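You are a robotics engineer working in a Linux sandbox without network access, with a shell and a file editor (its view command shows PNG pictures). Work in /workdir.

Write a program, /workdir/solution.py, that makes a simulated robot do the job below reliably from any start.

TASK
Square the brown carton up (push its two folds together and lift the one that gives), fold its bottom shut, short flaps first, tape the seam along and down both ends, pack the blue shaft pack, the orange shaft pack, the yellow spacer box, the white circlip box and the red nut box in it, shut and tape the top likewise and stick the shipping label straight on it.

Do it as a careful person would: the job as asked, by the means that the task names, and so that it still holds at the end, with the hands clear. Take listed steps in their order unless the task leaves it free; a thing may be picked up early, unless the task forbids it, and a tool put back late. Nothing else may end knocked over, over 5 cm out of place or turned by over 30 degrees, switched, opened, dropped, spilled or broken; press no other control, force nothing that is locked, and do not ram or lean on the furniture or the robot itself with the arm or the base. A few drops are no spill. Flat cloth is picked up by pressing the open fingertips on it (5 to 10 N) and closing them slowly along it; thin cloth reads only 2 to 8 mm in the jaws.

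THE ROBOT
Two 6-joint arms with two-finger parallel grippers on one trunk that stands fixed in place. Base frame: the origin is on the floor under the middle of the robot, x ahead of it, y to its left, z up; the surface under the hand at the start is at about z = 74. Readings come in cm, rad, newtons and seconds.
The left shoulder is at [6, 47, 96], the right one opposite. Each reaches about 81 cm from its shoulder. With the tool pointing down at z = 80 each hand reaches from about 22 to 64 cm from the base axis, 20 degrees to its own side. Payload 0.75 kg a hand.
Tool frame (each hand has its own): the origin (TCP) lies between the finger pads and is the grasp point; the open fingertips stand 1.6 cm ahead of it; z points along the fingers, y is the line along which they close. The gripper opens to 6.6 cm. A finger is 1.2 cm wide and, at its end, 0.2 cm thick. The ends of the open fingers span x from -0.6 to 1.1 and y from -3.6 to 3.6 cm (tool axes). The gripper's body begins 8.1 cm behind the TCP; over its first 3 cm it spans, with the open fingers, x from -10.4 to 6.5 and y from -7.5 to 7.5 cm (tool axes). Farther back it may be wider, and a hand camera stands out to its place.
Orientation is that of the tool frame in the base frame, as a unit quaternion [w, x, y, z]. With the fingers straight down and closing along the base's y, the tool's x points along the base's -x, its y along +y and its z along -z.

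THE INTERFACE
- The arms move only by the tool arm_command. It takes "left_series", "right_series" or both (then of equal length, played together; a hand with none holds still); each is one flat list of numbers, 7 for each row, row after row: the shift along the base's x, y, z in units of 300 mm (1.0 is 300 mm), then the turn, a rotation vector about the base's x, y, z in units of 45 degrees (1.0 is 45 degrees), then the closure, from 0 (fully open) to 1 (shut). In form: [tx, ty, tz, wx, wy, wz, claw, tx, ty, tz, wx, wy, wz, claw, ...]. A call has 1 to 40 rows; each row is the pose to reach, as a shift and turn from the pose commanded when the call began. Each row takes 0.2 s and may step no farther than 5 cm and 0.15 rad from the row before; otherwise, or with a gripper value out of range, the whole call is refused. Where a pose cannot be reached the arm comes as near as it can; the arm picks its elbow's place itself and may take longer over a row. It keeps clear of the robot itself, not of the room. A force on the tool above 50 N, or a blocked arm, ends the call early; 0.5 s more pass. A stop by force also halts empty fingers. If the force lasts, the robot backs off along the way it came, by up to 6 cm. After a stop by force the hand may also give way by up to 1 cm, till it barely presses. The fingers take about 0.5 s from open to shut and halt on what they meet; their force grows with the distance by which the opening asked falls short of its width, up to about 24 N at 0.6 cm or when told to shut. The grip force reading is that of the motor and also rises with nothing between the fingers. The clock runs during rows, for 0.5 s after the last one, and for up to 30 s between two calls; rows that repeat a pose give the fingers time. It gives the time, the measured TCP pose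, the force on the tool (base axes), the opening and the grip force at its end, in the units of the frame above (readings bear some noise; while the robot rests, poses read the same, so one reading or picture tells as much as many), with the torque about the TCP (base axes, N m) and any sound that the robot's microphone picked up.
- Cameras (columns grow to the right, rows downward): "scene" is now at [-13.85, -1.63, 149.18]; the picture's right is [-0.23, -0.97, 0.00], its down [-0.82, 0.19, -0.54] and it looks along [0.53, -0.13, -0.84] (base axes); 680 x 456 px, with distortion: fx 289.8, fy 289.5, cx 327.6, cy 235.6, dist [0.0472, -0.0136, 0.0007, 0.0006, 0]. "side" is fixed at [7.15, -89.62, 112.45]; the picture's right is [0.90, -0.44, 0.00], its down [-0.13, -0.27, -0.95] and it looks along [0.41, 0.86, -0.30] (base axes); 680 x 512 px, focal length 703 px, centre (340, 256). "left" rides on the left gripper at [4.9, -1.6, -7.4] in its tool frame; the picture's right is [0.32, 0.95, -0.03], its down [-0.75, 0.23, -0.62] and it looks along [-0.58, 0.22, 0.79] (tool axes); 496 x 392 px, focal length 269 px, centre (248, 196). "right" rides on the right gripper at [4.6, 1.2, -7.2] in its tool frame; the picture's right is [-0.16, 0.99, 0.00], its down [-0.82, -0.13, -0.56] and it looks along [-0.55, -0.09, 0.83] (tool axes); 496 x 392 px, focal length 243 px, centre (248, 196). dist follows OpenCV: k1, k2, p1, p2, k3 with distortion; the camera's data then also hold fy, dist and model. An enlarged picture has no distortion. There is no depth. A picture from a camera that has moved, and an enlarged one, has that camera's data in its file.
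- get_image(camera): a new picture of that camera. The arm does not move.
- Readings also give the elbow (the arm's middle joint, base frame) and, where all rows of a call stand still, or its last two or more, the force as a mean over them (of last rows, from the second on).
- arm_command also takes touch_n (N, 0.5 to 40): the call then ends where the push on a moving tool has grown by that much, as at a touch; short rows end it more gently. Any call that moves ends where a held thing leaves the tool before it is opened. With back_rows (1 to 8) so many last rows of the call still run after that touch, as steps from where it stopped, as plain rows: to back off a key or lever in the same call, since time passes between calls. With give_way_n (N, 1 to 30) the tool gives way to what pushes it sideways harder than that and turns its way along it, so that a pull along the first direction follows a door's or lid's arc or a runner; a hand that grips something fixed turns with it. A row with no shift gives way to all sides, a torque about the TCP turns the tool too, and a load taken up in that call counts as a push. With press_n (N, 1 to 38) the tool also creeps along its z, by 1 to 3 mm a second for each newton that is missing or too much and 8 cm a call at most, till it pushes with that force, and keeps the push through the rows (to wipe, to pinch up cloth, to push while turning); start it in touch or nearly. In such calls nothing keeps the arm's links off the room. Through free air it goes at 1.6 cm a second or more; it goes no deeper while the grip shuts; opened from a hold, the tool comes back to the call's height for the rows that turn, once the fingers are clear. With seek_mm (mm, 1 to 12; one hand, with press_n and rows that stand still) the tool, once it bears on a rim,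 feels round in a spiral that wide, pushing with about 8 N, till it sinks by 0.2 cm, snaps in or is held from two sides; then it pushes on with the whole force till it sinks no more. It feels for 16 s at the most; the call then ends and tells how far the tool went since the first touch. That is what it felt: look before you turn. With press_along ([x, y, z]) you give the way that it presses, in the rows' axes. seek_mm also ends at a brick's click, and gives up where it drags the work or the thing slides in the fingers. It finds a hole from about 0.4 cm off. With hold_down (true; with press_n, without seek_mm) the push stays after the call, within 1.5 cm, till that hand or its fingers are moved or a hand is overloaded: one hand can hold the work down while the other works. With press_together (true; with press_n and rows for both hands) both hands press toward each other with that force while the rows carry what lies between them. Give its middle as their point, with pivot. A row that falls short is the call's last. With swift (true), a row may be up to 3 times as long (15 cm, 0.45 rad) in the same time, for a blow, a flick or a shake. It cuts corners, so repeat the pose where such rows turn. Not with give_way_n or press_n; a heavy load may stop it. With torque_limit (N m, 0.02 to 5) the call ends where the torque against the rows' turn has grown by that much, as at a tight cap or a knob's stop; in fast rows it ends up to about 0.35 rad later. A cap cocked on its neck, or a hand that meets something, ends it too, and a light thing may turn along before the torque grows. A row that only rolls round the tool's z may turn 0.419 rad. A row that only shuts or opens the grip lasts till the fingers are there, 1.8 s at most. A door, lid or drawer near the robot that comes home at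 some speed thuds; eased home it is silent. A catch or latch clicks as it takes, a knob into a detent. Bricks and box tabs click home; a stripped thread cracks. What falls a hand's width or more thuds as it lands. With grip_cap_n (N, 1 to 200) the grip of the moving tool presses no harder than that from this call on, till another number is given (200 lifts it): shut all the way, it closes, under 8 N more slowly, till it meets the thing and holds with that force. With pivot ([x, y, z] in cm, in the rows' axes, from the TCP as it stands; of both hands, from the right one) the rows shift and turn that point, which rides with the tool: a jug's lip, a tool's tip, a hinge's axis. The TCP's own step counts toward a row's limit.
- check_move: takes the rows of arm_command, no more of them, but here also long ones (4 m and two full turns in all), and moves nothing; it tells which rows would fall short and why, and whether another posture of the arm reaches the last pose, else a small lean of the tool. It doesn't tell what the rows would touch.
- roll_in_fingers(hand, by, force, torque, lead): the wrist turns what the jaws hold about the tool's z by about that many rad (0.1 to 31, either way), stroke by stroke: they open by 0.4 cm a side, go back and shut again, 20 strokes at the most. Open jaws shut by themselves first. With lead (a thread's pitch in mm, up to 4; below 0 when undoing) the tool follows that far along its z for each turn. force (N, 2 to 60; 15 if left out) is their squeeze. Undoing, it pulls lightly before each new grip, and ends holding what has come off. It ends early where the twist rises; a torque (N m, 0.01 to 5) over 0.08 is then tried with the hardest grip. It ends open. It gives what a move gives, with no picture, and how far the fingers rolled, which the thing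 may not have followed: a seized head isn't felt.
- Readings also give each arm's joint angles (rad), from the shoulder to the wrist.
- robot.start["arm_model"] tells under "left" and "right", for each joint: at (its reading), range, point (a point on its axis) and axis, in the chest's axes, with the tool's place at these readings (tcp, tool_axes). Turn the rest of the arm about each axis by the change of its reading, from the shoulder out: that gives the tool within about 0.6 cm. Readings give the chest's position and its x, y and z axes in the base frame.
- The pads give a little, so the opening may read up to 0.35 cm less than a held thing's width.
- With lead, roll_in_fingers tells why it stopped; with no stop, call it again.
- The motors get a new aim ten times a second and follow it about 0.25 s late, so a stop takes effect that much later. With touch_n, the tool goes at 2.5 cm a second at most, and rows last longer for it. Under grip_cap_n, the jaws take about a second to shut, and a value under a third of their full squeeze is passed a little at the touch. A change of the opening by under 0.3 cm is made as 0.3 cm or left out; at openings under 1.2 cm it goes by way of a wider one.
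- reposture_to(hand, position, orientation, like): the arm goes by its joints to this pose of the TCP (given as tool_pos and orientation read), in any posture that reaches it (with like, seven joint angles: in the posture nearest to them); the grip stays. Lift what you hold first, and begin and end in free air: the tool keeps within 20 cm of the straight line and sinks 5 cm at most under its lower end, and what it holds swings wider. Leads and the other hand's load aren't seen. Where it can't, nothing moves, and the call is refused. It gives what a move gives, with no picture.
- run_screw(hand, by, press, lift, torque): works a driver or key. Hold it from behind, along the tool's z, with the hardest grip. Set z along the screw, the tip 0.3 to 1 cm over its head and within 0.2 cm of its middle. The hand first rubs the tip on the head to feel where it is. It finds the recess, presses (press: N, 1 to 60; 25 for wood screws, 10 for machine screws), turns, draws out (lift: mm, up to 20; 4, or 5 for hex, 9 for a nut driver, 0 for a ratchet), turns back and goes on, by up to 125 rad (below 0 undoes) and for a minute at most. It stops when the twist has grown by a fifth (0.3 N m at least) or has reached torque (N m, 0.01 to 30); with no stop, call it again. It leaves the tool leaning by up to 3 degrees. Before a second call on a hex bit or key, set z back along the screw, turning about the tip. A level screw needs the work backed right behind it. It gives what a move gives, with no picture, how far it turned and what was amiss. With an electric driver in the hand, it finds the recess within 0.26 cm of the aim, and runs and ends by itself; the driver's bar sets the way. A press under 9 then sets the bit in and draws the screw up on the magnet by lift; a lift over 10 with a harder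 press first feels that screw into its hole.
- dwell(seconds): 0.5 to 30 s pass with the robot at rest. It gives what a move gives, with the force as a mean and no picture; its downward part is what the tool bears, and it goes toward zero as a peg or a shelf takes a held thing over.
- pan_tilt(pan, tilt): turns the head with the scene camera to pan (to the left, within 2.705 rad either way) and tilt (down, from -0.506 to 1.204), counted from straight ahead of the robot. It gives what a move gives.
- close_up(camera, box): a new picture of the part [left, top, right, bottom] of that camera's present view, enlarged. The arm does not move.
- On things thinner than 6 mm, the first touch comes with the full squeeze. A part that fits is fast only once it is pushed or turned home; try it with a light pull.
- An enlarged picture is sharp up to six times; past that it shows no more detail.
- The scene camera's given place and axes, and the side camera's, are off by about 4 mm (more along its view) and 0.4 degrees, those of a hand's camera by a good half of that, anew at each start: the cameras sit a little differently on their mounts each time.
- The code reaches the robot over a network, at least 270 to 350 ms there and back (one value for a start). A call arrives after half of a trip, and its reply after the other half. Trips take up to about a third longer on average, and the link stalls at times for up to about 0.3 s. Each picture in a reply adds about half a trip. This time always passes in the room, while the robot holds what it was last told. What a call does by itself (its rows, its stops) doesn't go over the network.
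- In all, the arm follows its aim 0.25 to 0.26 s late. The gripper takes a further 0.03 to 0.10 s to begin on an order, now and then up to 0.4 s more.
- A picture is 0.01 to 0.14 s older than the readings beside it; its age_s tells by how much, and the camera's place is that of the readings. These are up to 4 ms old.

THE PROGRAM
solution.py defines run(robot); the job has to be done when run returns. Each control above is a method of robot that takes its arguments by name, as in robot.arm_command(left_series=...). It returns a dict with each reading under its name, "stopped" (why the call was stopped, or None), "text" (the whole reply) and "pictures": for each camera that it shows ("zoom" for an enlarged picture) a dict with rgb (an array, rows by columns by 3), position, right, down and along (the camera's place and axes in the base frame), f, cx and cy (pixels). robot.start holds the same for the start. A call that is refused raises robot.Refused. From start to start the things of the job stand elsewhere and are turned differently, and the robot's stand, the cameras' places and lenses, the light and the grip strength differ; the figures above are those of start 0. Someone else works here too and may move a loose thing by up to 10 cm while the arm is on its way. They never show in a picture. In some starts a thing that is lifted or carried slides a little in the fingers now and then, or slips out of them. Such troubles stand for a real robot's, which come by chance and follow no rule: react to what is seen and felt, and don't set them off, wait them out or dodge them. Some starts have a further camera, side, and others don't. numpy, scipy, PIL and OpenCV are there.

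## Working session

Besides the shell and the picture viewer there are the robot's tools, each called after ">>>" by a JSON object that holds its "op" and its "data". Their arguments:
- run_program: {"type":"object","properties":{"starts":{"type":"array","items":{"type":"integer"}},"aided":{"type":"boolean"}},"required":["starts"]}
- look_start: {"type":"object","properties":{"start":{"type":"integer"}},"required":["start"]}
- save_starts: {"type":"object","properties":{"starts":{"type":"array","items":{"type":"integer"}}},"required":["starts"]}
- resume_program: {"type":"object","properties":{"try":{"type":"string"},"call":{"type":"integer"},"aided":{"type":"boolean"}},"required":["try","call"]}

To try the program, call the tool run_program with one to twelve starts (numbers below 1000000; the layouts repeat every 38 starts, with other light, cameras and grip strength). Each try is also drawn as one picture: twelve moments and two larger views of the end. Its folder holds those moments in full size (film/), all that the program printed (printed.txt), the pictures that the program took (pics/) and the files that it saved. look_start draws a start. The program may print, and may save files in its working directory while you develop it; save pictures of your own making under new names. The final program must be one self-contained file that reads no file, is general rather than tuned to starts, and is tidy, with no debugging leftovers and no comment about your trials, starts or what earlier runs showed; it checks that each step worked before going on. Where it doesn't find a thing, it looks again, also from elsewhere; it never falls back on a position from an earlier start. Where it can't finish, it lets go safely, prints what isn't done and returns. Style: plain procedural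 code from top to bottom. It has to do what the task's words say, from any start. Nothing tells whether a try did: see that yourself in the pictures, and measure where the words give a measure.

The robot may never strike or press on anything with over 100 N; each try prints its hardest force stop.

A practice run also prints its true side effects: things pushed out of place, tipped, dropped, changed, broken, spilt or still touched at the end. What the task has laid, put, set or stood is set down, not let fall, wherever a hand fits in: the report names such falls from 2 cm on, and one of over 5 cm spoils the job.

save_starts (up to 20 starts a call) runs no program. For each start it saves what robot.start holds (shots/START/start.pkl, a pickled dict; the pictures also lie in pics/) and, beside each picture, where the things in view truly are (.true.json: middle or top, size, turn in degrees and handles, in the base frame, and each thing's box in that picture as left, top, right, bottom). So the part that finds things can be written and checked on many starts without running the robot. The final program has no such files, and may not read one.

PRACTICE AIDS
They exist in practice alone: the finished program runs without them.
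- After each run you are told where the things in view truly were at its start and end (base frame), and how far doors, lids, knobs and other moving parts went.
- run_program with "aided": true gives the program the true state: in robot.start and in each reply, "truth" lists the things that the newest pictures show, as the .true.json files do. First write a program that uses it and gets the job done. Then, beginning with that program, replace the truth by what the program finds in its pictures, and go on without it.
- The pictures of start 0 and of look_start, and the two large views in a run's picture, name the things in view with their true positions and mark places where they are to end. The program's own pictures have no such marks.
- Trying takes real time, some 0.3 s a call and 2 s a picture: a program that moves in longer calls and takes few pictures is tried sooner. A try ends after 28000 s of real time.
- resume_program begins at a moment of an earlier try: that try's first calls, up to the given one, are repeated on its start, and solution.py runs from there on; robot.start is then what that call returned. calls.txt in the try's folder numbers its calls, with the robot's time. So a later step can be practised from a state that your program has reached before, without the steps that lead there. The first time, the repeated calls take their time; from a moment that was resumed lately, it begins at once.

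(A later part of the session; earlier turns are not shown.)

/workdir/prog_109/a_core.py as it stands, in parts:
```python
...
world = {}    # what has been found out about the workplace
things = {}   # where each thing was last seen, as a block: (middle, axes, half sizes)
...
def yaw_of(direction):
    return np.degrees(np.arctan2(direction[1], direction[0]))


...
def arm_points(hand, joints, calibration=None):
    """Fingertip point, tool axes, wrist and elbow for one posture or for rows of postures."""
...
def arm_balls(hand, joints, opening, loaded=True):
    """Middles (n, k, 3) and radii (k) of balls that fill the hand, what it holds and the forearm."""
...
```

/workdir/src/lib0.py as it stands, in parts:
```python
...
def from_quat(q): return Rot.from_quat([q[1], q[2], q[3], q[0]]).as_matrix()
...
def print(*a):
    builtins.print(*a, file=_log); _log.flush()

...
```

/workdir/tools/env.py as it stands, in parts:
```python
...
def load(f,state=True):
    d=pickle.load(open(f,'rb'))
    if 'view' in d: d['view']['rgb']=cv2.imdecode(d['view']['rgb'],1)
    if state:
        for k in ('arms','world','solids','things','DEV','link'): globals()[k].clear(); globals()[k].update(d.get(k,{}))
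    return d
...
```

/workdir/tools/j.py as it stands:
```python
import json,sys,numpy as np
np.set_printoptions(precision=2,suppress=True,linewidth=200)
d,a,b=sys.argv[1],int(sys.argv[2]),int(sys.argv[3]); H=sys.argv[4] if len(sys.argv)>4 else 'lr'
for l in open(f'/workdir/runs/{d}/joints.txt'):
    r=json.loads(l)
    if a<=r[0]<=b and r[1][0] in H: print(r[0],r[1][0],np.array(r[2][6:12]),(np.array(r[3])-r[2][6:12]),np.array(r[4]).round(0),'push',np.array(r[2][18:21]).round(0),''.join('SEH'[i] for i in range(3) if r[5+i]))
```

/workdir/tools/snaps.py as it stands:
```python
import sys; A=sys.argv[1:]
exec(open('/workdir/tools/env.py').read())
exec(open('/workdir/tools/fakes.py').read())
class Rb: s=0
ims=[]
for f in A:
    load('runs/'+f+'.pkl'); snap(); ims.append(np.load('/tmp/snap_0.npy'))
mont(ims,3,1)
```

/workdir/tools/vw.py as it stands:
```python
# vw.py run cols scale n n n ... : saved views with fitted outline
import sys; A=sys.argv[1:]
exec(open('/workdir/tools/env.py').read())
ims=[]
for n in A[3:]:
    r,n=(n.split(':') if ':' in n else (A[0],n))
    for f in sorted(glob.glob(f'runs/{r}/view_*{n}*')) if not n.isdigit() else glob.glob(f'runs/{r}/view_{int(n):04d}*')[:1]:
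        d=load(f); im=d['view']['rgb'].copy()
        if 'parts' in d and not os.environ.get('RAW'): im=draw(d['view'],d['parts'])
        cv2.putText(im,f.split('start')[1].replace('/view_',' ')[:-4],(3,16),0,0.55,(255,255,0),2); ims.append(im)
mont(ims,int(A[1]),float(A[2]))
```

```bash
cd /workdir && ls runs/109_start24/pics | awk -F_ '$1>=186 && $1<=215' | grep png | tr '\n' ' '; RAW=1 python3 tools/vw.py 109_start24 2 0.8 187 190; cat > /tmp/a.py <<'E'
exec(open('/workdir/tools/env.py').read())
load('/workdir/runs/109_start24/state_193.pkl')
j=np.array([ 0.56,  0.23,  2.53,  0.02,  0.06, -0.03])
print(arm_points('right',j), world['table'], world['mat'])
P,r=arm_balls('right',j[None],4.0); P=P[0]
print(np.c_[P,r].round(1))
for n in things: print(n, things[n][0].round(1), round(yaw_of(things[n][1][:,0])))
E
python3 /tmp/a.py
```

```text
190_left.png 192_left.png 207_left.png 209_left.png (array([ 31.43, -31.05,  75.29]), array([[-0.81, -0.53,  0.25],
       [-0.5 ,  0.85,  0.16],
       [-0.3 ,  0.  , -0.95]]), array([ 26.17, -34.35,  95.95]), array([ 16.67, -40.3 , 123.78])) 73.95222375829451 (array([ 37.38, -24.17,  73.95]), array([[-0.22,  0.98,  0.  ],
       [-0.98, -0.22,  0.  ],
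       [ 0.  ,  0.  ,  1.  ]]), array([24., 15., 99.]))
[[ 30.2 -29.3  75.7   0.4]
 [ 29.4 -29.3  77.8   1. ]
 [ 28.6 -29.1  80.3   1.7]
 [ 27.9 -29.5  82.8   2.2]
 [ 32.5 -33.   75.7   0.4]
 [ 32.1 -33.7  77.8   1. ]
 [ 31.9 -34.4  80.3   1.7]
 [ 31.3 -34.9  82.8   2.2]
 [ 33.7 -37.   86.4   1.4]
 [ 32.6 -35.2  86.4   1.4]
 [ 31.3 -33.1  86.4   1.4]
 [ 29.6 -30.3  86.4   1.4]
 [ 28.3 -28.2  86.4   1.4]
 [ 27.2 -26.4  86.5   1.4]
 [ 30.5 -39.   85.2   1.4]
 [ 29.4 -37.2  85.2   1.4]
 [ 28.  -35.1  85.2   1.4]
 [ 26.3 -32.4  85.3   1.4]
 [ 25.  -30.2  85.3   1.4]
 [ 23.9 -28.4  85.3   1.4]
 [ 32.1 -38.   85.8   1.4]
 [ 25.5 -27.4  85.9   1.4]
 [ 25.9 -35.9  83.1   1.6]
 [ 24.6 -33.9  83.1   1.6]
 [ 35.6 -28.5  90.7   3. ]
 [ 31.2 -31.2  91.4   3. ]
 [ 27.8 -33.4  89.1   3.3]
 [ 26.9 -33.9  92.5   3.3]
 [ 26.  -34.5  95.9   3.5]
 [ 24.1 -35.7 102.1   5. ]
 [ 21.9 -37.  108.5   3.5]
 [ 20.  -38.2 114.    3. ]
 [ 18.4 -39.2 118.8   3. ]
 [ 16.7 -40.3 123.8   4. ]]
brown carton [ 33.  -27.   74.9] -115
white shipping label [60.3 11.5 81.5] -19
red tape gun [ 40.6 -64.8  76.9] 4
blue shaft pack [ 60.3 -13.6  75.4] -114
orange shaft pack [ 55.8 -42.2  75.4] -102
yellow spacer box [42.  26.  75.8] 90
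red nut box [34.  28.  75.7] 90
white circlip box [32.  19.  75.7] 90
```

View /workdir/v/a.png

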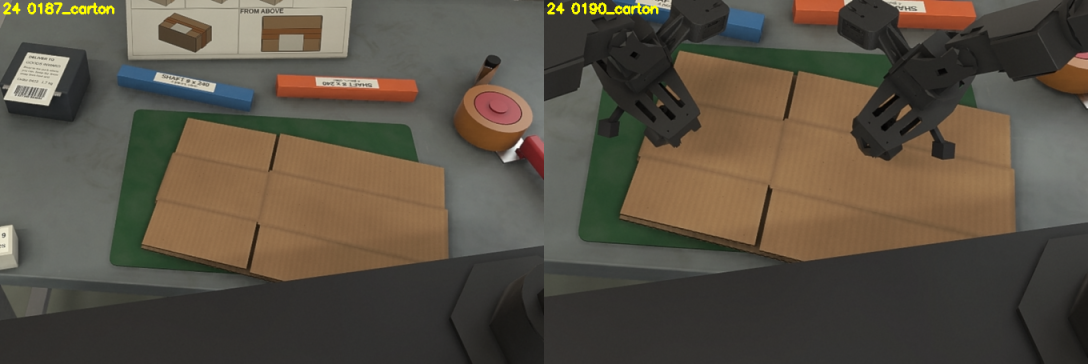

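```bash
cd /workdir && grep -n "def along" -A6 prog/*.py; grep -n "def with_both" -A6 prog/*.py; awk '$1>=139 && $1<=262' runs/109_start27/log.txt | cut -c1-170 | grep -v ' carton (\|spotted' | head -50; python3 tools/j.py 109_start27 163 170 l;  python3 tools/snaps.py 109_start27/state_169 109_start11/state_138 109_start11/state_179
```

```text
prog/g_carry.py:51:def along(routes, first, last, **how):
prog/g_carry.py-52-    """Moves the hands along a stretch of {hand: poses}."""
prog/g_carry.py-53-    move(**how, **{hand: poses[first:last] for hand, poses in routes.items()})
prog/g_carry.py-54-
prog/g_carry.py-55-
prog/g_carry.py-56-def on_short_flap(hand, middle, axes, pitch, splay, back=0.0, opening=0.0):
prog/g_carry.py-57-    """The pose in which a hand pinches the upper short flap on its side, clear of the far flap."""
prog/h_shut.py:10:def with_both(pose, rows, **how):
prog/h_shut.py-11-    """Moves both hands through pose(hand, *row) for each of the rows."""
prog/h_shut.py-12-    move(**how, **{hand: [pose(hand, *row) for row in rows] for hand in HANDS})
prog/h_shut.py-13-
prog/h_shut.py-14-
prog/h_shut.py-15-def slanted_routes(pose, slants, rows, hands=HANDS):
prog/h_shut.py-16-    """{hand: poses} through pose(hand, slant, *row), at the first of the slants with which that arm has room."""
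142 aside red nut box left (0 0 0) [32.19  7.42 75.48] [29.   32.   75.48] 90.00
149 grip red nut box l p [32.18  7.49 74.47] dp [-0.12  0.02 -0.21] dR [-0.  -0.  -0.2] F [-2.1  2.6  3. ] w 4.99
150 trial l p [32.    7.69 76.2 ] dp [-0.29  0.21 -0.48] dR [ 0.6  0.5 -0.2] F [  3.8  -5.3 -10.5] w 4.99
150 strength 38.26 126.00
151 lifted l p [32.2   7.37 79.29] dp [-0.1  -0.11 -0.39] dR [ 0.1  0.2 -0.2] F [  0.2  -1.2 -10.3] w 4.99
159 aside yellow spacer box left (0 0 0) [46.88 10.3  75.46] [28.   23.   75.46] 90.00
165 grip yellow spacer box l p [46.52 10.31 74.47] dp [-0.28 -0.09 -0.2 ] dR [-0.1  0.2 -0. ] F [-2.7  1.5  3. ] w 4.97
166 trial l p [46.23 10.56 75.77] dp [-0.57  0.17 -0.89] dR [ 0.6  1.  -0.1] F [  8.6  -7.6 -10.2] w 4.97
166 strength 23.99 126.00
167 lifted l p [46.42 10.38 78.83] dp [-0.38 -0.02 -0.84] dR [ 0.7  1.2 -0.2] F [  1.   -1.  -11.2] w 4.97
168 ! (stopped in row 4 (left hand): the force on the tool passed its limit at 50 N (the readings are from after the stop); the commanded pose is now the measured one)
169 TROUBLE stopped in row 4 (left hand): the force on the tool passed its limit at 50 N (the readings are from after the stop); the commanded pose is now the measured on
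169 CKPT trouble t 357.50 cpu 35.36
190 aside yellow spacer box left (0 0 7) [46.93 10.54 75.47] [28.   23.   75.47] 90.00
196 grip yellow spacer box l p [46.88 11.06 74.38] dp [-0.02  0.25 -0.29] dR [ 0.3 -0.   0. ] F [ 1.6 -2.6  2.7] w 5.12
197 trial l p [46.38 11.57 74.8 ] dp [-0.52  0.76 -1.86] dR [1.9 1.5 0. ] F [ 10.8 -10.5 -14.8] w 5.12
197 strength 22.24 126.00
198 TROUBLE the yellow spacer box is too heavy at this reach (make_room:2397 clear_boxes:2389 move_aside:2367 take:1767)
198 CKPT trouble t 408.40 cpu 37.94
215 aside yellow spacer box left (0 8 13) [46.94 10.95 75.47] [28.   23.   75.47] 90.00
221 grip yellow spacer box l p [47.28 11.58 74.53] dp [ 0.11  0.24 -0.24] dR [ 0.4  0.2 -0.2] F [-6.4  7.1  3.8] w 5.38
222 trial l p [47.06 11.68 75.92] dp [-0.1   0.34 -0.84] dR [ 0.5  0.7 -0. ] F [ 11.2 -11.2 -11.9] w 5.15
222 strength 11.89 114.00
223 lifted l p [47.03 11.62 78.8 ] dp [-0.14  0.29 -0.97] dR [0.6 1.  0.5] F [  1.1  -1.7 -12.2] w 5.15
224 ! (stopped in row 11 (left hand): the held thing left the tool; the commanded pose is now the measured one)
225 TROUBLE stopped in row 11 (left hand): the held thing left the tool; the commanded pose is now the measured one (make_room:2397 clear_boxes:2389 move_aside:2368 put_d
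225 CKPT trouble t 456.80 cpu 40.68
241 aside yellow spacer box left (0 0 0) [38.18 11.19 75.47] [28.   23.   75.47] 90.00
248 grip yellow spacer box l p [38.15 11.43 74.3 ] dp [-0.18  0.13 -0.36] dR [-0.   0.1 -0.3] F [ 3.5 -4.9  8.8] w 4.99
249 trial l p [37.96 11.69 75.75] dp [-0.37  0.39 -0.92] dR [ 0.7  0.7 -0.3] F [  2.9  -3.7 -12.5] w 4.99
249 strength 25.04 114.00
250 lifted l p [38.17 11.45 78.95] dp [-0.16  0.14 -0.71] dR [ 0.6  0.6 -0.3] F [  1.3  -1.1 -12.3] w 4.99
258 CKPT squaring the carton up t 525.10 cpu 43.57
259 carton fit [ 38.58  -0.84 -91.1    2.12   0.29] 1.00 1.00
259 roomiest 3.36 (20 0) 1.54 25 2.87 0
164 l [0.72 0.95 1.04 0.02 1.18 0.54] [ 0.   -0.    0.01  0.   -0.01  0.  ] [ 2. -2.  3.] push [0. 0. 0.] E
165 l [0.72 0.95 1.04 0.02 1.18 0.54] [ 0.   -0.    0.01  0.   -0.01  0.  ] [-3.  2.  3.] push [0. 0. 0.] E
166 l [0.72 0.92 1.04 0.02 1.22 0.54] [ 0.    0.01  0.01  0.   -0.   -0.  ] [  9.  -8. -10.] push [0. 0. 0.] EH
167 l [0.72 0.87 1.02 0.02 1.28 0.54] [ 0.    0.02 -0.01  0.    0.01 -0.  ] [  1.  -1. -11.] push [0. 0. 0.] EH
168 l [0.75 0.66 1.28 0.02 1.19 1.01] [-0.01  0.2  -0.09  0.    0.03 -0.18] [-10.   8.  -5.] push [0. 0. 0.] SEH
```

View /workdir/v/a.png

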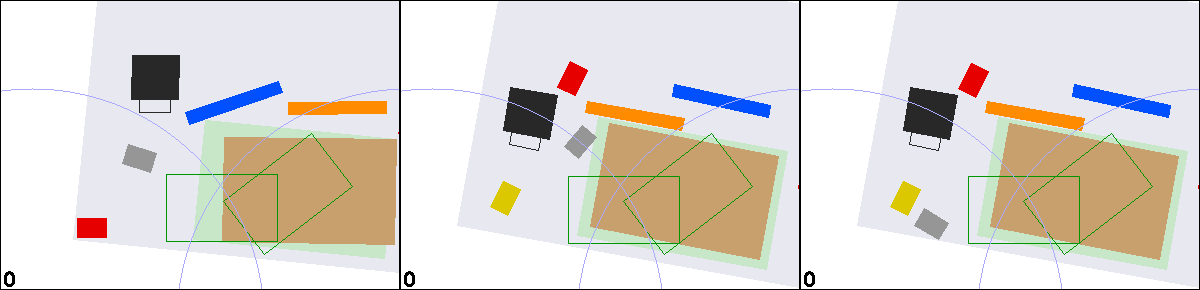

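```bash
cd /workdir && cat > /tmp/a.py <<'E'
import re,glob,numpy as np,collections
D=collections.defaultdict(list)
num=lambda s:[float(x) for x in s.split()]
for f in sorted(glob.glob('runs/1*/log.txt')+glob.glob('runs/09[5-7]*/log.txt')):
    L=open(f).read().split('\n')
    for i,l in enumerate(L):
        m=re.match(r'\d+ grip (\w+) \w+ (box|pack) (\w) p \[(.*?)\] dp \[(.*?)\].*F \[(.*?)\]',l)
        if m and i+3<len(L):
            t=re.search(r'trial \w p \[(.*?)\] dp \[(.*?)\].*F \[(.*?)\]',L[i+1]); u=re.search(r'lifted \w p \[(.*?)\] dp \[(.*?)\].*F \[(.*?)\]',L[i+3])
            if t:
                p=num(m[4]); r=np.hypot(p[0]-6,abs(p[1]-(47 if m[3]=='l' else -47)))
                D[m[1]].append((f.split('/')[1],r,num(t[2])[2],num(u[2])[2] if u else np.nan,num(u[3])[2] if u else np.nan,float(L[i+2].split()[2])))
for k,v in D.items():
    a=np.array([x[1:] for x in v]); print(k,len(a),np.nanmean(a,0).round(2),np.nanstd(a,0).round(2))
for k in ('yellow','red','white'):
    print(k)
    for x in sorted(D[k],key=lambda x:x[5])[:14]: print('  ',x[0],np.round(x[1:],2))
E
python3 /tmp/a.py; grep -c "left the tool" runs/1*/log.txt runs/09[5-7]*/log.txt | grep -v ':0' | tr '\n' ' '; grep -h "TROUBLE.*left the tool" runs/1*/log.txt runs/09[5-7]*/log.txt | cut -c1-20,100-190
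```

```text
red 71 [40.22 -0.2  -0.15 -8.87 53.03] [ 9.49  0.23  0.17  1.35 18.11]
white 71 [ 3.967e+01 -4.000e-02  1.000e-02 -7.630e+00  5.307e+01] [ 9.46  0.19  0.13  1.07 17.52]
blue 37 [ 53.92   0.22   0.15 -10.98   3.02] [3.03 0.41 0.35 1.87 6.  ]
orange 35 [ 53.36   0.29   0.29 -10.07   3.84] [3.7  0.32 0.28 1.71 7.69]
yellow 68 [41.96 -0.25 -0.21 -9.3  49.48] [ 9.01  0.31  0.21  1.72 17.94]
yellow
   109_start27 [ 54.39  -0.84  -0.97 -12.2   11.89]
   109_start24 [64.27  0.76  0.24 -6.   13.42]
   096_start36 [63.54 -0.14 -0.36 -8.2  14.49]
   095_start36 [63.41 -0.25 -0.44 -8.8  14.59]
   109_start27 [54.43 -1.86   nan   nan 22.24]
   109_start27 [ 54.66  -0.89  -0.84 -11.2   23.99]
   095_start19 [54.31 -0.1  -0.1  -8.3  24.63]
   096_start19 [54.13 -0.1  -0.09 -8.   24.76]
   109_start27 [ 47.95  -0.92  -0.71 -12.3   25.04]
   096_start19 [51.73 -0.13 -0.21 -6.8  26.17]
   109_start44 [55.61  0.08 -0.38 -9.6  28.03]
   105_start0 [ 5.184e+01 -2.500e-01  2.000e-02 -8.100e+00  2.943e+01]
   105_start4 [51.09  0.28  0.29 -6.8  31.3 ]
   109_start4 [ 5.097e+01  5.000e-02  1.000e-02 -7.300e+00  3.166e+01]
red
   105_start11 [70.16 -0.78 -0.85 -9.2  12.17]
   095_start19 [62.96  0.31 -0.35 -7.2  15.55]
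   095_start10 [ 5.493e+01 -1.000e-02  4.000e-02 -6.100e+00  2.376e+01]
   109_start29 [ 5.348e+01 -3.000e-02  1.900e-01 -6.700e+00  2.632e+01]
   096_start19 [ 5.331e+01 -1.000e-02 -2.200e-01 -8.000e+00  2.656e+01]
   097_start23 [ 52.7   -0.7   -0.47 -11.1   27.91]
   096_start23 [52.54 -0.6  -0.36 -9.   28.01]
   109_start44 [51.57 -0.59 -0.33 -8.3  29.88]
   097_start28 [ 4.640e+01  1.000e-02 -8.000e-02 -7.200e+00  2.994e+01]
   096_start28 [46.51 -0.1   0.06 -6.5  30.11]
   105_start6 [51.29 -0.61 -0.39 -9.9  30.57]
   105_start9 [49.92 -0.25 -0.09 -8.1  33.25]
   097_start5 [48.17 -0.53 -0.14 -7.8  34.37]
   095_start5 [48.32 -0.5  -0.15 -8.5  34.41]
white
   105_start4 [61.69  0.74  0.53 -5.5  17.46]
   109_start4 [61.29  0.45  0.44 -6.1  17.68]
   109_start11 [ 5.750e+01 -1.000e-02  2.600e-01 -6.400e+00  1.867e+01]
   105_start11 [57.47  0.2   0.22 -6.3  19.09]
   097_start11 [ 5.737e+01 -2.000e-02        nan        nan  1.943e+01]
   095_start3 [ 5.419e+01  1.500e-01  3.000e-02 -7.200e+00  2.466e+01]
   109_start27 [48.4  -0.34 -0.17 -9.3  24.87]
   096_start36 [52.7  -0.17 -0.1  -7.3  27.46]
   095_start36 [ 5.254e+01 -1.700e-01 -1.000e-02 -6.700e+00  2.764e+01]
   109_start24 [ 5.172e+01  5.000e-02  4.000e-02 -6.800e+00  2.928e+01]
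   105_start25 [50.28  0.   -0.06 -6.6  32.38]
   097_start25 [ 5.036e+01  1.000e-02  2.000e-02 -7.900e+00  3.261e+01]
   095_start19 [46.4  -0.09 -0.08 -7.   33.69]
   109_start29 [ 4.671e+01  4.000e-02  8.000e-02 -5.200e+00  3.739e+01]
runs/100_start1/log.txt:2 runs/104_start2/log.txt:1 runs/105_start11/log.txt:8 runs/105_start12/log.txt:9 runs/105_start13/log.txt:4 runs/105_start14/log.txt:2 runs/105_start16/log.txt:2 runs/105_start26/log.txt:2 runs/105_start4/log.txt:2 runs/105_start6/log.txt:2 runs/105_start8/log.txt:1 runs/105_start9/log.txt:1 runs/109_start11/log.txt:2 runs/109_start18/log.txt:3 runs/109_start22/log.txt:2 runs/109_start27/log.txt:2 runs/109_start29/log.txt:1 runs/109_start4/log.txt:4 runs/109_start44/log.txt:2 runs/109_start54/log.txt:2 runs/095_start1/log.txt:1 runs/095_start10/log.txt:1 runs/095_start15/log.txt:1 runs/095_start7/log.txt:2 runs/096_start1/log.txt:2 runs/096_start15/log.txt:9 runs/096_start19/log.txt:3 runs/096_start20/log.txt:1 runs/096_start28/log.txt:3 runs/096_start36/log.txt:2 runs/096_start5/log.txt:1 runs/097_start1/log.txt:1 runs/097_start15/log.txt:3 runs/097_start20/log.txt:3 runs/097_start21/log.txt:2 runs/097_start23/log.txt:3 runs/097_start28/log.txt:1 runs/097_start33/log.txt:1 runs/097_start5/log.txt:1 166 TROUBLE stopped he measured one (make_room:2346 clear_boxes:2338 move_aside:2316 take:1722 move:492 follow:
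194 TROUBLE stopped the measured one (make_room:2346 clear_boxes:2338 move_aside:2317 put_down:1768 travel:571 
509 TROUBLE stopped he measured one (pack:2398 travel:571 travel_to_posture:560 follow:370 go_on_after:389)
156 TROUBLE stopped he measured one (make_room:2397 clear_boxes:2389 move_aside:2368 put_down:1818 move:502 fol
421 TROUBLE stopped the measured one (pack:2435 cleared_drawing_plan:2272 clear_boxes:2389 move_aside:2368 put_
225 TROUBLE stopped the measured one (make_room:2397 clear_boxes:2389 move_aside:2368 put_down:1816 travel:583 
820 TROUBLE stopped he measured one (pack:2262 take:1672 move:475 follow:366 go_on_after:381)
397 TROUBLE stopped he measured one (pack:2256 draw_nearer:2162 cleared_drawing_plan:2154 clear_boxes:2229 move
398 TROUBLE stopped he measured one (pack:2312 draw_nearer:2198 cleared_drawing_plan:2190 clear_boxes:2265 move
483 TROUBLE stopped he measured one (pack:2318 take:1695 move:480 follow:370 go_on_after:386 follow:370 go_on_a
```

```bash
cd /workdir && awk '$1>=139 && $1<=202' runs/109_start11/log.txt | cut -c1-170 | grep -v ' carton (' | head -50; python3 tools/j.py 109_start11 150 157 l; python3 tools/j.py 109_start11 175 180 l; ls runs/109_start11/ | grep -E 'view_01(7|8)'; ls runs/109_start11/pics | awk -F_ '$1>=170 && $1<=182' | grep png | tr '\n' ' '
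```

```text
139 spotted brown carton scene 1.00 0.94 [ 38.15 -16.13  74.54] -100.80 err [ 0. -0. -0.] 0.20
140 spotted yellow spacer box scene 1.00 1.00 [36.48 28.59 75.56] -27.70 err [ 0.    0.07 -0.18] -0.70
141 spotted white circlip box scene 1.00 1.00 [50.6   9.92 75.51] -40.00 err [ 0.32  0.09 -0.33] 1.00
142 spotted red nut box scene 1.00 1.00 [66.3  11.78 75.56] -26.70 err [-0.08 -0.05 -0.18] 0.30
142 aside white circlip box left (180 0 -13) [50.6   9.92 75.51] [30.   22.   75.51] 60.00
145 spotted white circlip box left 0.99 0.88 [50.23  9.95 75.51] -41.10 err [-0.05  0.13 -0.33] -0.10
147 spotted white circlip box left 0.96 0.94 [50.15 10.14 75.51] -45.20 err [-0.13  0.32 -0.33] -4.20
149 grip white circlip box l p [50.36 10.42 74.53] dp [-0.04  0.27 -0.28] dR [ 0.5 -0.   0. ] F [ 3.7 -5.5  5.4] w 5.26
150 trial l p [50.53 10.5  76.8 ] dp [ 0.13  0.35 -0.01] dR [0.7 0.1 0.3] F [-1.3  0.8 -6.1] w 5.26
150 strength 18.67 126.00
151 lifted l p [50.57 10.17 80.06] dp [0.17 0.03 0.26] dR [-0.2 -0.1  0.1] F [ 1.1 -0.5 -6.4] w 5.26
155 ! (stopped in row 7 (left hand): the held thing left the tool; the commanded pose is now the measured one)
156 TROUBLE stopped in row 7 (left hand): the held thing left the tool; the commanded pose is now the measured one (make_room:2397 clear_boxes:2389 move_aside:2368 put_do
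156 CKPT trouble t 331.10 cpu 38.47
171 spotted brown carton scene 1.00 0.94 [ 38.15 -16.13  74.54] -100.90 err [-0. -0. -0.] 0.10
172 spotted yellow spacer box scene 1.00 1.00 [36.48 28.6  75.56] -27.70 err [ 0.01  0.07 -0.18] -0.70
173 spotted white circlip box scene 1.00 1.00 [29.96 22.16 75.55] -120.60 err [-0.02  0.14 -0.19] -0.60
174 spotted red nut box scene 1.00 1.00 [66.3  11.78 75.56] -26.60 err [-0.08 -0.05 -0.18] 0.40
174 aside red nut box left (0 40 26) [66.3  11.78 75.56] [43.   35.   75.56] -120.00
176 spotted red nut box left 1.00 0.68 [65.97 11.66 75.56] -26.60 err [-0.4  -0.17 -0.18] 0.40
178 spotted red nut box left 0.80 0.58 [65.98 11.64 75.56] -26.90 err [-0.39 -0.18 -0.18] 0.10
179 TROUBLE the fingers do not get round the red nut box (make_room:2397 clear_boxes:2389 move_aside:2367 take:1761 grasp:1756 close_on:1740)
179 CKPT trouble t 370.90 cpu 40.86
193 spotted brown carton scene 1.00 0.94 [ 38.15 -16.13  74.54] -100.90 err [-0.  0. -0.] 0.10
194 spotted yellow spacer box scene 1.00 1.00 [36.48 28.6  75.56] -27.70 err [ 0.01  0.07 -0.18] -0.70
195 spotted white circlip box scene 0.99 0.99 [30.08 22.24 75.53] -120.40 err [ 0.11  0.22 -0.21] -0.40
196 spotted red nut box scene 1.00 1.00 [66.43 11.9  75.56] -26.70 err [-0.05 -0.02 -0.18] 0.30
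196 aside red nut box left (0 40 26) [66.43 11.9  75.56] [43.   35.   75.56] -120.00
198 spotted red nut box left 1.00 0.69 [66.08 11.8  75.56] -26.60 err [-0.39 -0.12 -0.18] 0.40
200 spotted red nut box left 0.79 0.57 [66.1  11.79 75.56] -26.70 err [-0.37 -0.13 -0.18] 0.30
201 TROUBLE the fingers do not get round the red nut box (make_room:2397 clear_boxes:2389 move_aside:2367 take:1761 grasp:1756 close_on:1740)
201 CKPT trouble t 408.20 cpu 43.41
150 l [ 0.76  1.01  0.85  2.93 -1.28  0.13] [-0.    0.01 -0.01 -0.01 -0.01 -0.  ] [-1.  1. -6.] push [0. 0. 0.] EH
151 l [ 0.76  0.97  0.83  2.94 -1.34  0.12] [-0.   -0.   -0.01  0.   -0.   -0.  ] [ 1. -0. -6.] push [0. 0. 0.] EH
152 l [ 0.79  0.52  1.61  1.09  0.42 -0.59] [-0.  0. -0.  0.  0.  0.] [ 8. -7. -6.] push [0. 0. 0.] EH
153 l [ 0.8   0.28  2.11  0.04  0.77 -1.29] [ 0.    0.    0.   -0.01 -0.    0.01] [ 8. -6. -5.] push [0. 0. 0.] EH
154 l [ 0.8   0.33  2.12  0.04  0.71 -1.29] [ 0.01  0.    0.   -0.01  0.    0.  ] [ 2. -1.  3.] push [0. 0. 0.] EH
155 l [ 0.8   0.41  2.13  0.04  0.62 -1.29] [ 0.01  0.    0.   -0.01 -0.    0.  ] [-2.  3.  3.] push [0. 0. 0.] SEH
175 l [ 0.75  0.79  1.29 -0.95  0.68  0.81] [ 0. -0. -0. -0. -0.  0.] [-6.  6.  2.] push [0. 0. 0.] E
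177 l [ 0.69  0.99  1.06 -0.9   0.66  0.72] [-0.   -0.    0.01 -0.01 -0.01  0.01] [-10.   8.   4.] push [0. 0. 0.] E
179 l [ 0.66  1.14  0.85 -0.83  0.68  0.61] [-0.   -0.01 -0.01 -0.    0.01 -0.02] [-12.   8.   9.] push [0. 0. 0.] E
view_0171_spot_browncarton.pkl
view_0172_spot_yellowbox.pkl
view_0173_spot_whitebox.pkl
view_0174_spot_redbox.pkl
view_0176_conf_redbox.pkl
view_0178_conf_redbox.pkl
view_0180_trouble.pkl
170_zoom.png 171_zoom.png 172_zoom.png 176_left.png 178_left.png 
```

```bash
cd /workdir && cat > /tmp/a.py <<'E'
import re,glob,numpy as np,collections
D=collections.defaultdict(list)
for f in sorted(glob.glob('runs/1*/log.txt')+glob.glob('runs/09[5-9]*/log.txt')):
    L=open(f).read().split('\n')
    for i,l in enumerate(L):
        m=re.match(r'\d+ (?:aside|plan) (\w+) \w+ box \(?(\w+) \((\S+) (\S+) (\S+)\)',l)
        if m:
            r='?'
            for k in L[i+1:i+40]:
                if ' lifted ' in k: r='ok'; break
                if 'TROUBLE' in k: r=k[:50]; break
            D[abs(int(m[5]))].append((f.split('/')[1],m[1],m[3],m[4],m[5],r))
for k in sorted(D):
    print(k,len(D[k]),sum(x[-1]=='ok' for x in D[k]))
    for x in D[k]:
        if x[-1]!='ok' or k>=20: print('   ',*x)
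E
python3 /tmp/a.py; RAW=1 python3 tools/vw.py 109_start11 2 1 176 178
```

```text
0 171 163
    095_start19 red 0 0 0 146 TROUBLE the red nut box is not in the jaws (ma
    096_start15 white 180 -8 0 820 TROUBLE stopped in row 4 (left hand): the held
    097_start20 yellow 0 32 0 492 TROUBLE the fingers do not get round the yello
    097_start21 red 0 -24 0 440 TROUBLE the red nut box is not in the jaws (pa
    105_start14 white 0 -8 0 465 TROUBLE the white circlip box was moved (pack:
    105_start4 white 0 32 0 538 TROUBLE the white circlip box is not in the ja
    105_start4 white 0 32 0 564 TROUBLE the white circlip box is not in the ja
    109_start54 yellow 0 16 0 161 TROUBLE the yellow spacer box was moved (make_
7 26 23
    109_start27 yellow 0 0 7 198 TROUBLE the yellow spacer box is too heavy at 
    109_start44 yellow 0 -8 7 503 TROUBLE the fingers do not get round the yello
    109_start50 yellow 0 0 7 159 TROUBLE the fingers do not get round the yello
13 15 11
    096_start28 red 0 -16 13 417 TROUBLE the red nut box was moved (pack:2256 d
    096_start28 red 0 -16 13 437 TROUBLE the red nut box was moved (pack:2256 d
    097_start11 white 180 0 -13 150 TROUBLE the left arm does not reach (make_room
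    105_start13 yellow 180 24 13 166 TROUBLE stopped in row 4 (left hand): the held
20 8 5
    096_start1 yellow 0 0 20 ok
    096_start19 white 0 0 20 ok
    105_start11 red 0 40 20 165 TROUBLE the fingers do not get round the red n
    105_start11 red 0 40 20 187 TROUBLE the fingers do not get round the red n
    105_start11 red 0 40 20 209 TROUBLE the fingers do not get round the red n
    105_start11 red 0 40 20 ok
    105_start8 yellow 0 -16 -20 ok
    109_start18 yellow 0 0 20 ok
26 10 5
    095_start19 red 0 0 26 ok
    096_start15 red 0 0 26 ok
    097_start15 red 180 8 -26 398 TROUBLE stopped in row 5 (left hand): the held
    097_start15 red 0 16 26 ok
    097_start26 white 180 8 -26 ok
    105_start26 white 180 8 -26 ok
    109_start11 red 0 40 26 179 TROUBLE the fingers do not get round the red n
    109_start11 red 0 40 26 201 TROUBLE the fingers do not get round the red n
    109_start11 red 0 40 26 223 TROUBLE the fingers do not get round the red n
    109_start11 red 0 40 26 245 TROUBLE the fingers do not get round the red n
```

View /workdir/v/a.png

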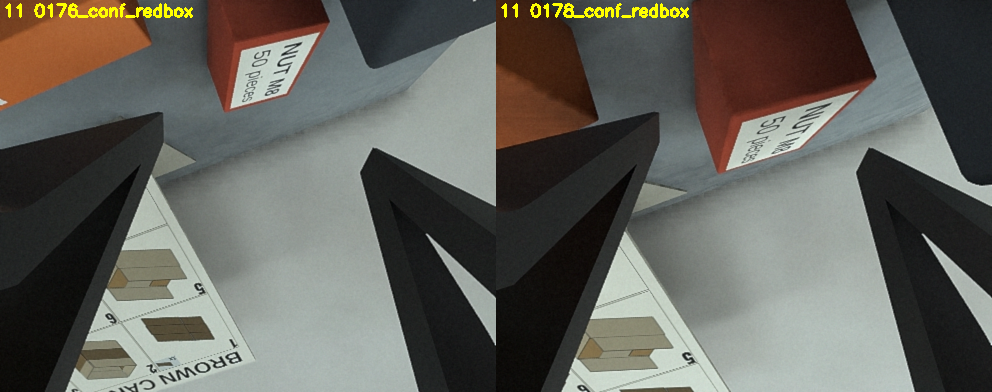

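```bash
cd /workdir && cat prog/b_look.py prog/dev.py; cat > /tmp/a.py <<'E'
import pickle,numpy as np
from scipy.spatial.transform import Rotation as R
for s in list(range(0,38,3))+[11]:
    S=pickle.load(open(f'/workdir/shots/{s}/start.pkl','rb')); o=[]
    for h in ('left','right'):
        M=R.from_quat(np.roll(S[h+'_orientation'],-1)).as_matrix(); o.append(((np.array(S['pictures'][h]['position'])-S[h+'_tool_pos'])@M).round(1))
    print(s,*o)
E
python3 /tmp/a.py;  RAW=1 python3 tools/vw.py 109_start11 2 1 180
```

```text
# ------------------------------------------------------------------ cameras

def as_view(picture, camera):
    """A picture with its camera's place and axes (columns: right, down, along) as reported."""
    return {"rgb": np.ascontiguousarray(picture["rgb"], np.uint8), "camera": camera,
            "place": np.array(picture["position"], float),
            "axes": np.array([picture["right"], picture["down"], picture["along"]], float).T,
            "focal": np.array([picture["f"], picture.get("fy", picture["f"])], float),
            "centre": np.array([picture["cx"], picture["cy"]], float) - 0.5,
            "dist": picture.get("dist", [0] * 5), "joints": {hand: joints_now(hand) for hand in HANDS},
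            "openings": {hand: float(reading(hand, "width")) for hand in HANDS}}


def camera_pose(view, correction=None):
    """Where a view's camera is, and its axes, by the calibration."""
    hand = view["camera"]
    if hand in HANDS:
        tip, axes = arm_points(hand, view["joints"][hand])[:2]
        read_tip, read_axes = arm_points(hand, view["joints"][hand], AS_BUILT)[:2]
        return tip + axes @ read_axes.T @ (view["place"] - read_tip), axes @ read_axes.T @ view["axes"]
    correction = world["camera"] if correction is None else correction
    return view["place"] + correction[:3], matrix_of(correction[3:]) @ view["axes"]


def project(view, points, pose=None):
    """Pixels (column, row) of points, and their depths."""
    place, axes = pose or camera_pose(view)
    local = (points - place) @ axes
    depth = np.maximum(local[..., 2], 0.5)
    x, y = local[..., 0] / depth, local[..., 1] / depth
    k1, k2, p1, p2, k3 = view["dist"]
    r2 = np.minimum(x * x + y * y, 2.5)
    radial = 1 + r2 * (k1 + r2 * (k2 + r2 * k3))
    bent = np.stack([x * radial + 2 * p1 * x * y + p2 * (r2 + 2 * x * x), y * radial + p1 * (r2 + 2 * y * y) + 2 * p2 * x * y], -1)
    return bent * view["focal"] + view["centre"], depth


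def look(camera):
    view = as_view(ask("get_image", camera=camera)["pictures"][camera], camera)
    if camera == "scene":
        world["overview"] = dict(view, rgb=None, shape=view["rgb"].shape)
    return view


def look_closely(points, border):
    """An enlarged scene picture that takes in the points and a border round them."""
    overview = world["overview"]
    size = np.array(overview["shape"][1::-1], float)
    pixels, depths = project(overview, np.reshape(points, (-1, 3)))
    span = np.ptp(pixels, axis=0) + 2 * border * overview["focal"] / depths.min()
    span = size * np.clip((span / size).max(), 1 / 6, 1)
    corner = np.clip((pixels.min(0) + pixels.max(0) - span) / 2, 0, size - span)
    box = [int(round(value)) for value in (*corner, *(corner + span))]
    return as_view(ask("close_up", camera="scene", box=box)["pictures"]["zoom"], "scene")


# ---- dev only
import pickle, base64, json, builtins, time, traceback, zlib
np.set_printoptions(precision=2, suppress=True, linewidth=220)
DEV = {'n': 0, 'truth': {}, 'clock': 0}
_log = open('log.txt', 'w'); _jl = open('joints.txt', 'w')
def _f(a):
    if isinstance(a, (float, np.floating)): return f'{a:.2f}'
    if isinstance(a, dict): return '{' + ' '.join(f'{k}:{_f(v)}' for k, v in a.items()) + '}'
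    if isinstance(a, (list, tuple)): return '(' + ' '.join(_f(v) for v in a) + ')'
    return str(a)
def note(*a): builtins.print(DEV['n'], *map(_f, a), file=_log, flush=True)
def dev_reply(control, r):
    DEV['n'] += 1; DEV['clock'] = r.get('clock', DEV['clock'])
    link['sounds'] = link.get('sounds', '') + ' '.join(re.findall(r'heard.*', r['text']))
    for t in r.get('truth') or []: DEV['truth'][t['name']] = dict(t, n=DEV['n'])
    if control not in ('get_image', 'close_up', 'pan_tilt'):
        extra = [l[:170] for l in r['text'].split('\n') if l and not l.startswith(('clock', 'left_', 'right_', 'chest', 'head', 'left joints', 'right joints', 'stops so far'))]
        if extra: note('!', extra)
def dev_moved(hand, row, stop, options):
    builtins.print(json.dumps([DEV['n'], hand, list(row), list(joints_now(hand)), list(reading(hand, 'wrist_force')), bool(stop), bool(arms[hand]['exact']), bool(arms[hand]['holds'])]), file=_jl, flush=True)
    if np.abs(joints_now(hand) - row[6:12]).max() > 0.3 and not stop: note('OFF POSTURE', hand, joints_now(hand), row[6:12])
def dev_unreachable(hand, cut):
    o = postures_for(hand, cut[0], cut[1]); m = joint_margin(o); k = m.max(1).argmin()
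    note('UNREACHABLE', hand, 'now', arms[hand]['joints'], 'worst', k, len(o), cut[0][k], o[k, 0], o[k, 1], 'first', o[0, 0], 'last', o[-1, 0])
def dev_state(): return dict(arms=arms, world=world, solids=solids, things=things, DEV=DEV, link={k: v for k, v in link.items() if k != 'robot'})
def ckpt(name=''):
    pickle.dump(dev_state(), open(f"state_{DEV['n']}.pkl", 'wb')); note('CKPT', name, 't', DEV['clock'], 'cpu', time.process_time())
def dev_resume(robot):
    s = pickle.loads(zlib.decompress(base64.b64decode(STATE)))
    for k, v in s.items(): globals()[k].update(v)
    link['robot'] = robot
    for h in HANDS:
        if 'weight' not in arms[h]: let_go_of_load(h)
        if 'aim' not in arms[h]: arms[h]['aim'] = arms[h]['joints'] - joint_lag(h, arms[h]['joints'], arms[h]['way'])
        arms[h]['strength'] = 126.0 if arms[h].get('strength', 117) == 117 else arms[h]['strength']
    world.setdefault('packed', {}); world.setdefault('corner angle', 2.0)
    if 'mat' not in world: note_table(np.array([42.1, -8.5, world['table']]), turn(Z, -94.6))
    globals()['wake_up'] = lambda robot: None
    if not things:
        old = dict(solids); solids.clear()
        for n, b in old.items():
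            if n != 'feeder': note_place(n, b)
def dev_view(tag, view, **more):
    v = dict(view); v['rgb'] = cv2.imencode('.png', view['rgb'])[1]
    pickle.dump(dict(tag=tag, view={k: x for k, x in v.items() if k == 'rgb' or np.size(x) < 50}, **dev_state(), **more), open(f"view_{DEV['n']:04d}_{tag}.pkl", 'wb'))
def show(tag='', hands=HANDS):
    for h in hands:
        p, R = pose_now(h); pc, Rc, _ = pose_sent(h)
        note(tag, h[0], 'p', p, 'dp', p - pc, 'dR', np.degrees(vector_of(R @ Rc.T)).round(1), 'F', reading(h, 'wrist_force'), 'w', reading(h, 'width'))
def angles(tag=''):
    T = DEV['truth']; c = T.get('brown carton')
    if c: note(tag, 'carton', c['centre'], c['yaw'], c['tilt'], '' if c['n'] == DEV['n'] else '(old)', {k[13:].replace(' flap', '').replace('bottom', 'B').replace('top', 'T').replace(' ', ''): str(t['now']) for k, t in sorted(T.items()) if 'now' in t and t['n'] == DEV['n'] and min(abs(t['now']), abs(t['now'] - 90)) > 1.5})
def dev_main(robot, job):
    try:
        if STATE: dev_resume(robot)
        for t in robot.start.get('truth') or []: DEV['truth'][t['name']] = dict(t, n=DEV['n'])
        job(robot)
    except Exception as e:
        note('CRASH', type(e).__name__, str(e)[:250], [f'{f.name}:{f.lineno}' for f in traceback.extract_tb(e.__traceback__)][1:])
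        if 'Rb' in str(type(robot)): raise
    ckpt('end')
def dev_spotted(name, view, fit):
    t = DEV['truth'].get(name.replace('white ship', 'ship')); m, ax, half = things[name]; e = ''
    if t and t['n'] == DEV['n']:
        c = np.array(t['centre']) + (8 * heading(t['yaw']) + 0.3 * Z if name == CARTON else 0); d = m - c
        e = ('err', d - DEV.get('gauge', 0), round((yaw_of(ax[:, 0]) - t['yaw'] + 45) % 90 - 45, 1))
        if name == CARTON and world['table felt'] and 'gauge' not in DEV: DEV['gauge'] = d
    if world['table felt']: note('spotted', name, view['camera'], fit[0], fit[1], m, round(yaw_of(ax[:, 0]), 1), *e)
def dev_gun(tag):
    look_closely(corners_of(*things[CARTON]), 25); g = DEV['truth'].get(GUN); snd = (link['sounds'].count('rip'), 'snap' * link['sounds'].count('snap'))
    M, B, _ = things[CARTON]; p, R = pose_now('right'); pc, Rc, _ = pose_sent('right'); w = arms['right']['working point']; c = DEV['truth'][CARTON]
    c = np.array(c['centre']) + DEV['gauge'] + 8.2 * heading(c['yaw'] + 90); r = ''
    if g and g['n'] == DEV['n']:
        C = np.array(g['centre']); d = unit(np.array(g['handles'][0]) - C); m, ax = carried_frame('right')
        z = unit(ax[:, 2] - d * (ax[:, 2] @ d)); a = -turn(z, -10.4) @ d; r = (C + 14.5 * a - 5.15 * np.cross(z, a) + DEV['gauge'] - M) @ B
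    note(tag, 'true', r, 'model', (p + R @ w - M) @ B, 'sent', (pc + Rc @ w - M) @ B, 'w', reading('right', 'width'), 'carton', (c - M) @ B, *snd)
def dev_off(name, block):
    t = DEV['truth'].get(name.replace('white ship', 'ship'))
    return ('off', (block[0] - t['centre'] - DEV['gauge']) @ block[1]) if t and t['n'] == DEV['n'] else ''
def dev_inside(hand):
    dev_view('inside', look(hand)); M, B, _ = things[CARTON]
    note('inside', [(n.split()[0], (t['centre'] + DEV['gauge'] - M) @ B, t['yaw'], t.get('tilt')) for n in PACKS + BOXES + ('shipping label',) for t in [DEV['truth'].get(n)] if t and t['n'] == DEV['n'] and length(t['centre'] - M) < 16])
def dev_steps(steps): return steps[len(steps) - DEV.get('left', len(steps)):]
def dev_trouble(e):
    note('TROUBLE', str(e)[:250], [f'{f.name}:{f.lineno}' for f in traceback.extract_tb(e.__traceback__)][1:]); ckpt('trouble')
    DEV['troubles'] = DEV.get('troubles', 0) + 1
    if 'Rb' in str(type(link['robot'])) or DEV['troubles'] > DEV.get('allow', 7): raise e
    dev_view('trouble', look_closely(np.array([45, 0, 78]), 32))
def dev_label(tag):
    p = pose_now('left')[0] if tag != 'stuck' else things[CARTON][0]
    dev_view('label', look_closely(p, 14)); t = DEV['truth'].get('shipping label'); M, B, _ = things[CARTON]
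    if t and t['n'] == DEV['n']: note('label', tag, (t['centre'] + DEV['gauge'] - M) @ B, t['yaw'], t['tilt'], t['foot_top_z'] - M[2], 'carton', yaw_of(B[:, 0]))
0 [ 5.  -1.7 -7.4] [ 4.6  1.2 -7.1]
3 [ 5.4 -0.9 -7.5] [ 5.1  0.8 -7.2]
6 [ 5.4 -1.6 -7.3] [ 4.6  0.8 -7.1]
9 [ 5.4 -1.  -7.4] [ 4.4  1.7 -7.1]
12 [ 5.3 -1.  -6.9] [ 5.4  1.  -7.3]
15 [ 4.8 -1.3 -7. ] [ 4.8  1.8 -6.8]
18 [ 4.5 -1.1 -7. ] [ 5.1  1.2 -6.9]
21 [ 4.8 -1.5 -7.2] [ 4.4  1.2 -6.9]
24 [ 5.2 -1.6 -7.3] [ 5.3  2.  -7.2]
27 [ 5.2 -1.6 -7.4] [ 5.1  2.  -7.1]
30 [ 5.1 -1.5 -7. ] [ 4.6  0.8 -7. ]
33 [ 5.1 -1.  -7.4] [ 5.2  1.2 -7.4]
36 [ 4.5 -1.2 -6.9] [ 4.8  1.3 -7.4]
11 [ 5.1 -1.7 -6.9] [ 4.7  1.7 -7.4]
```

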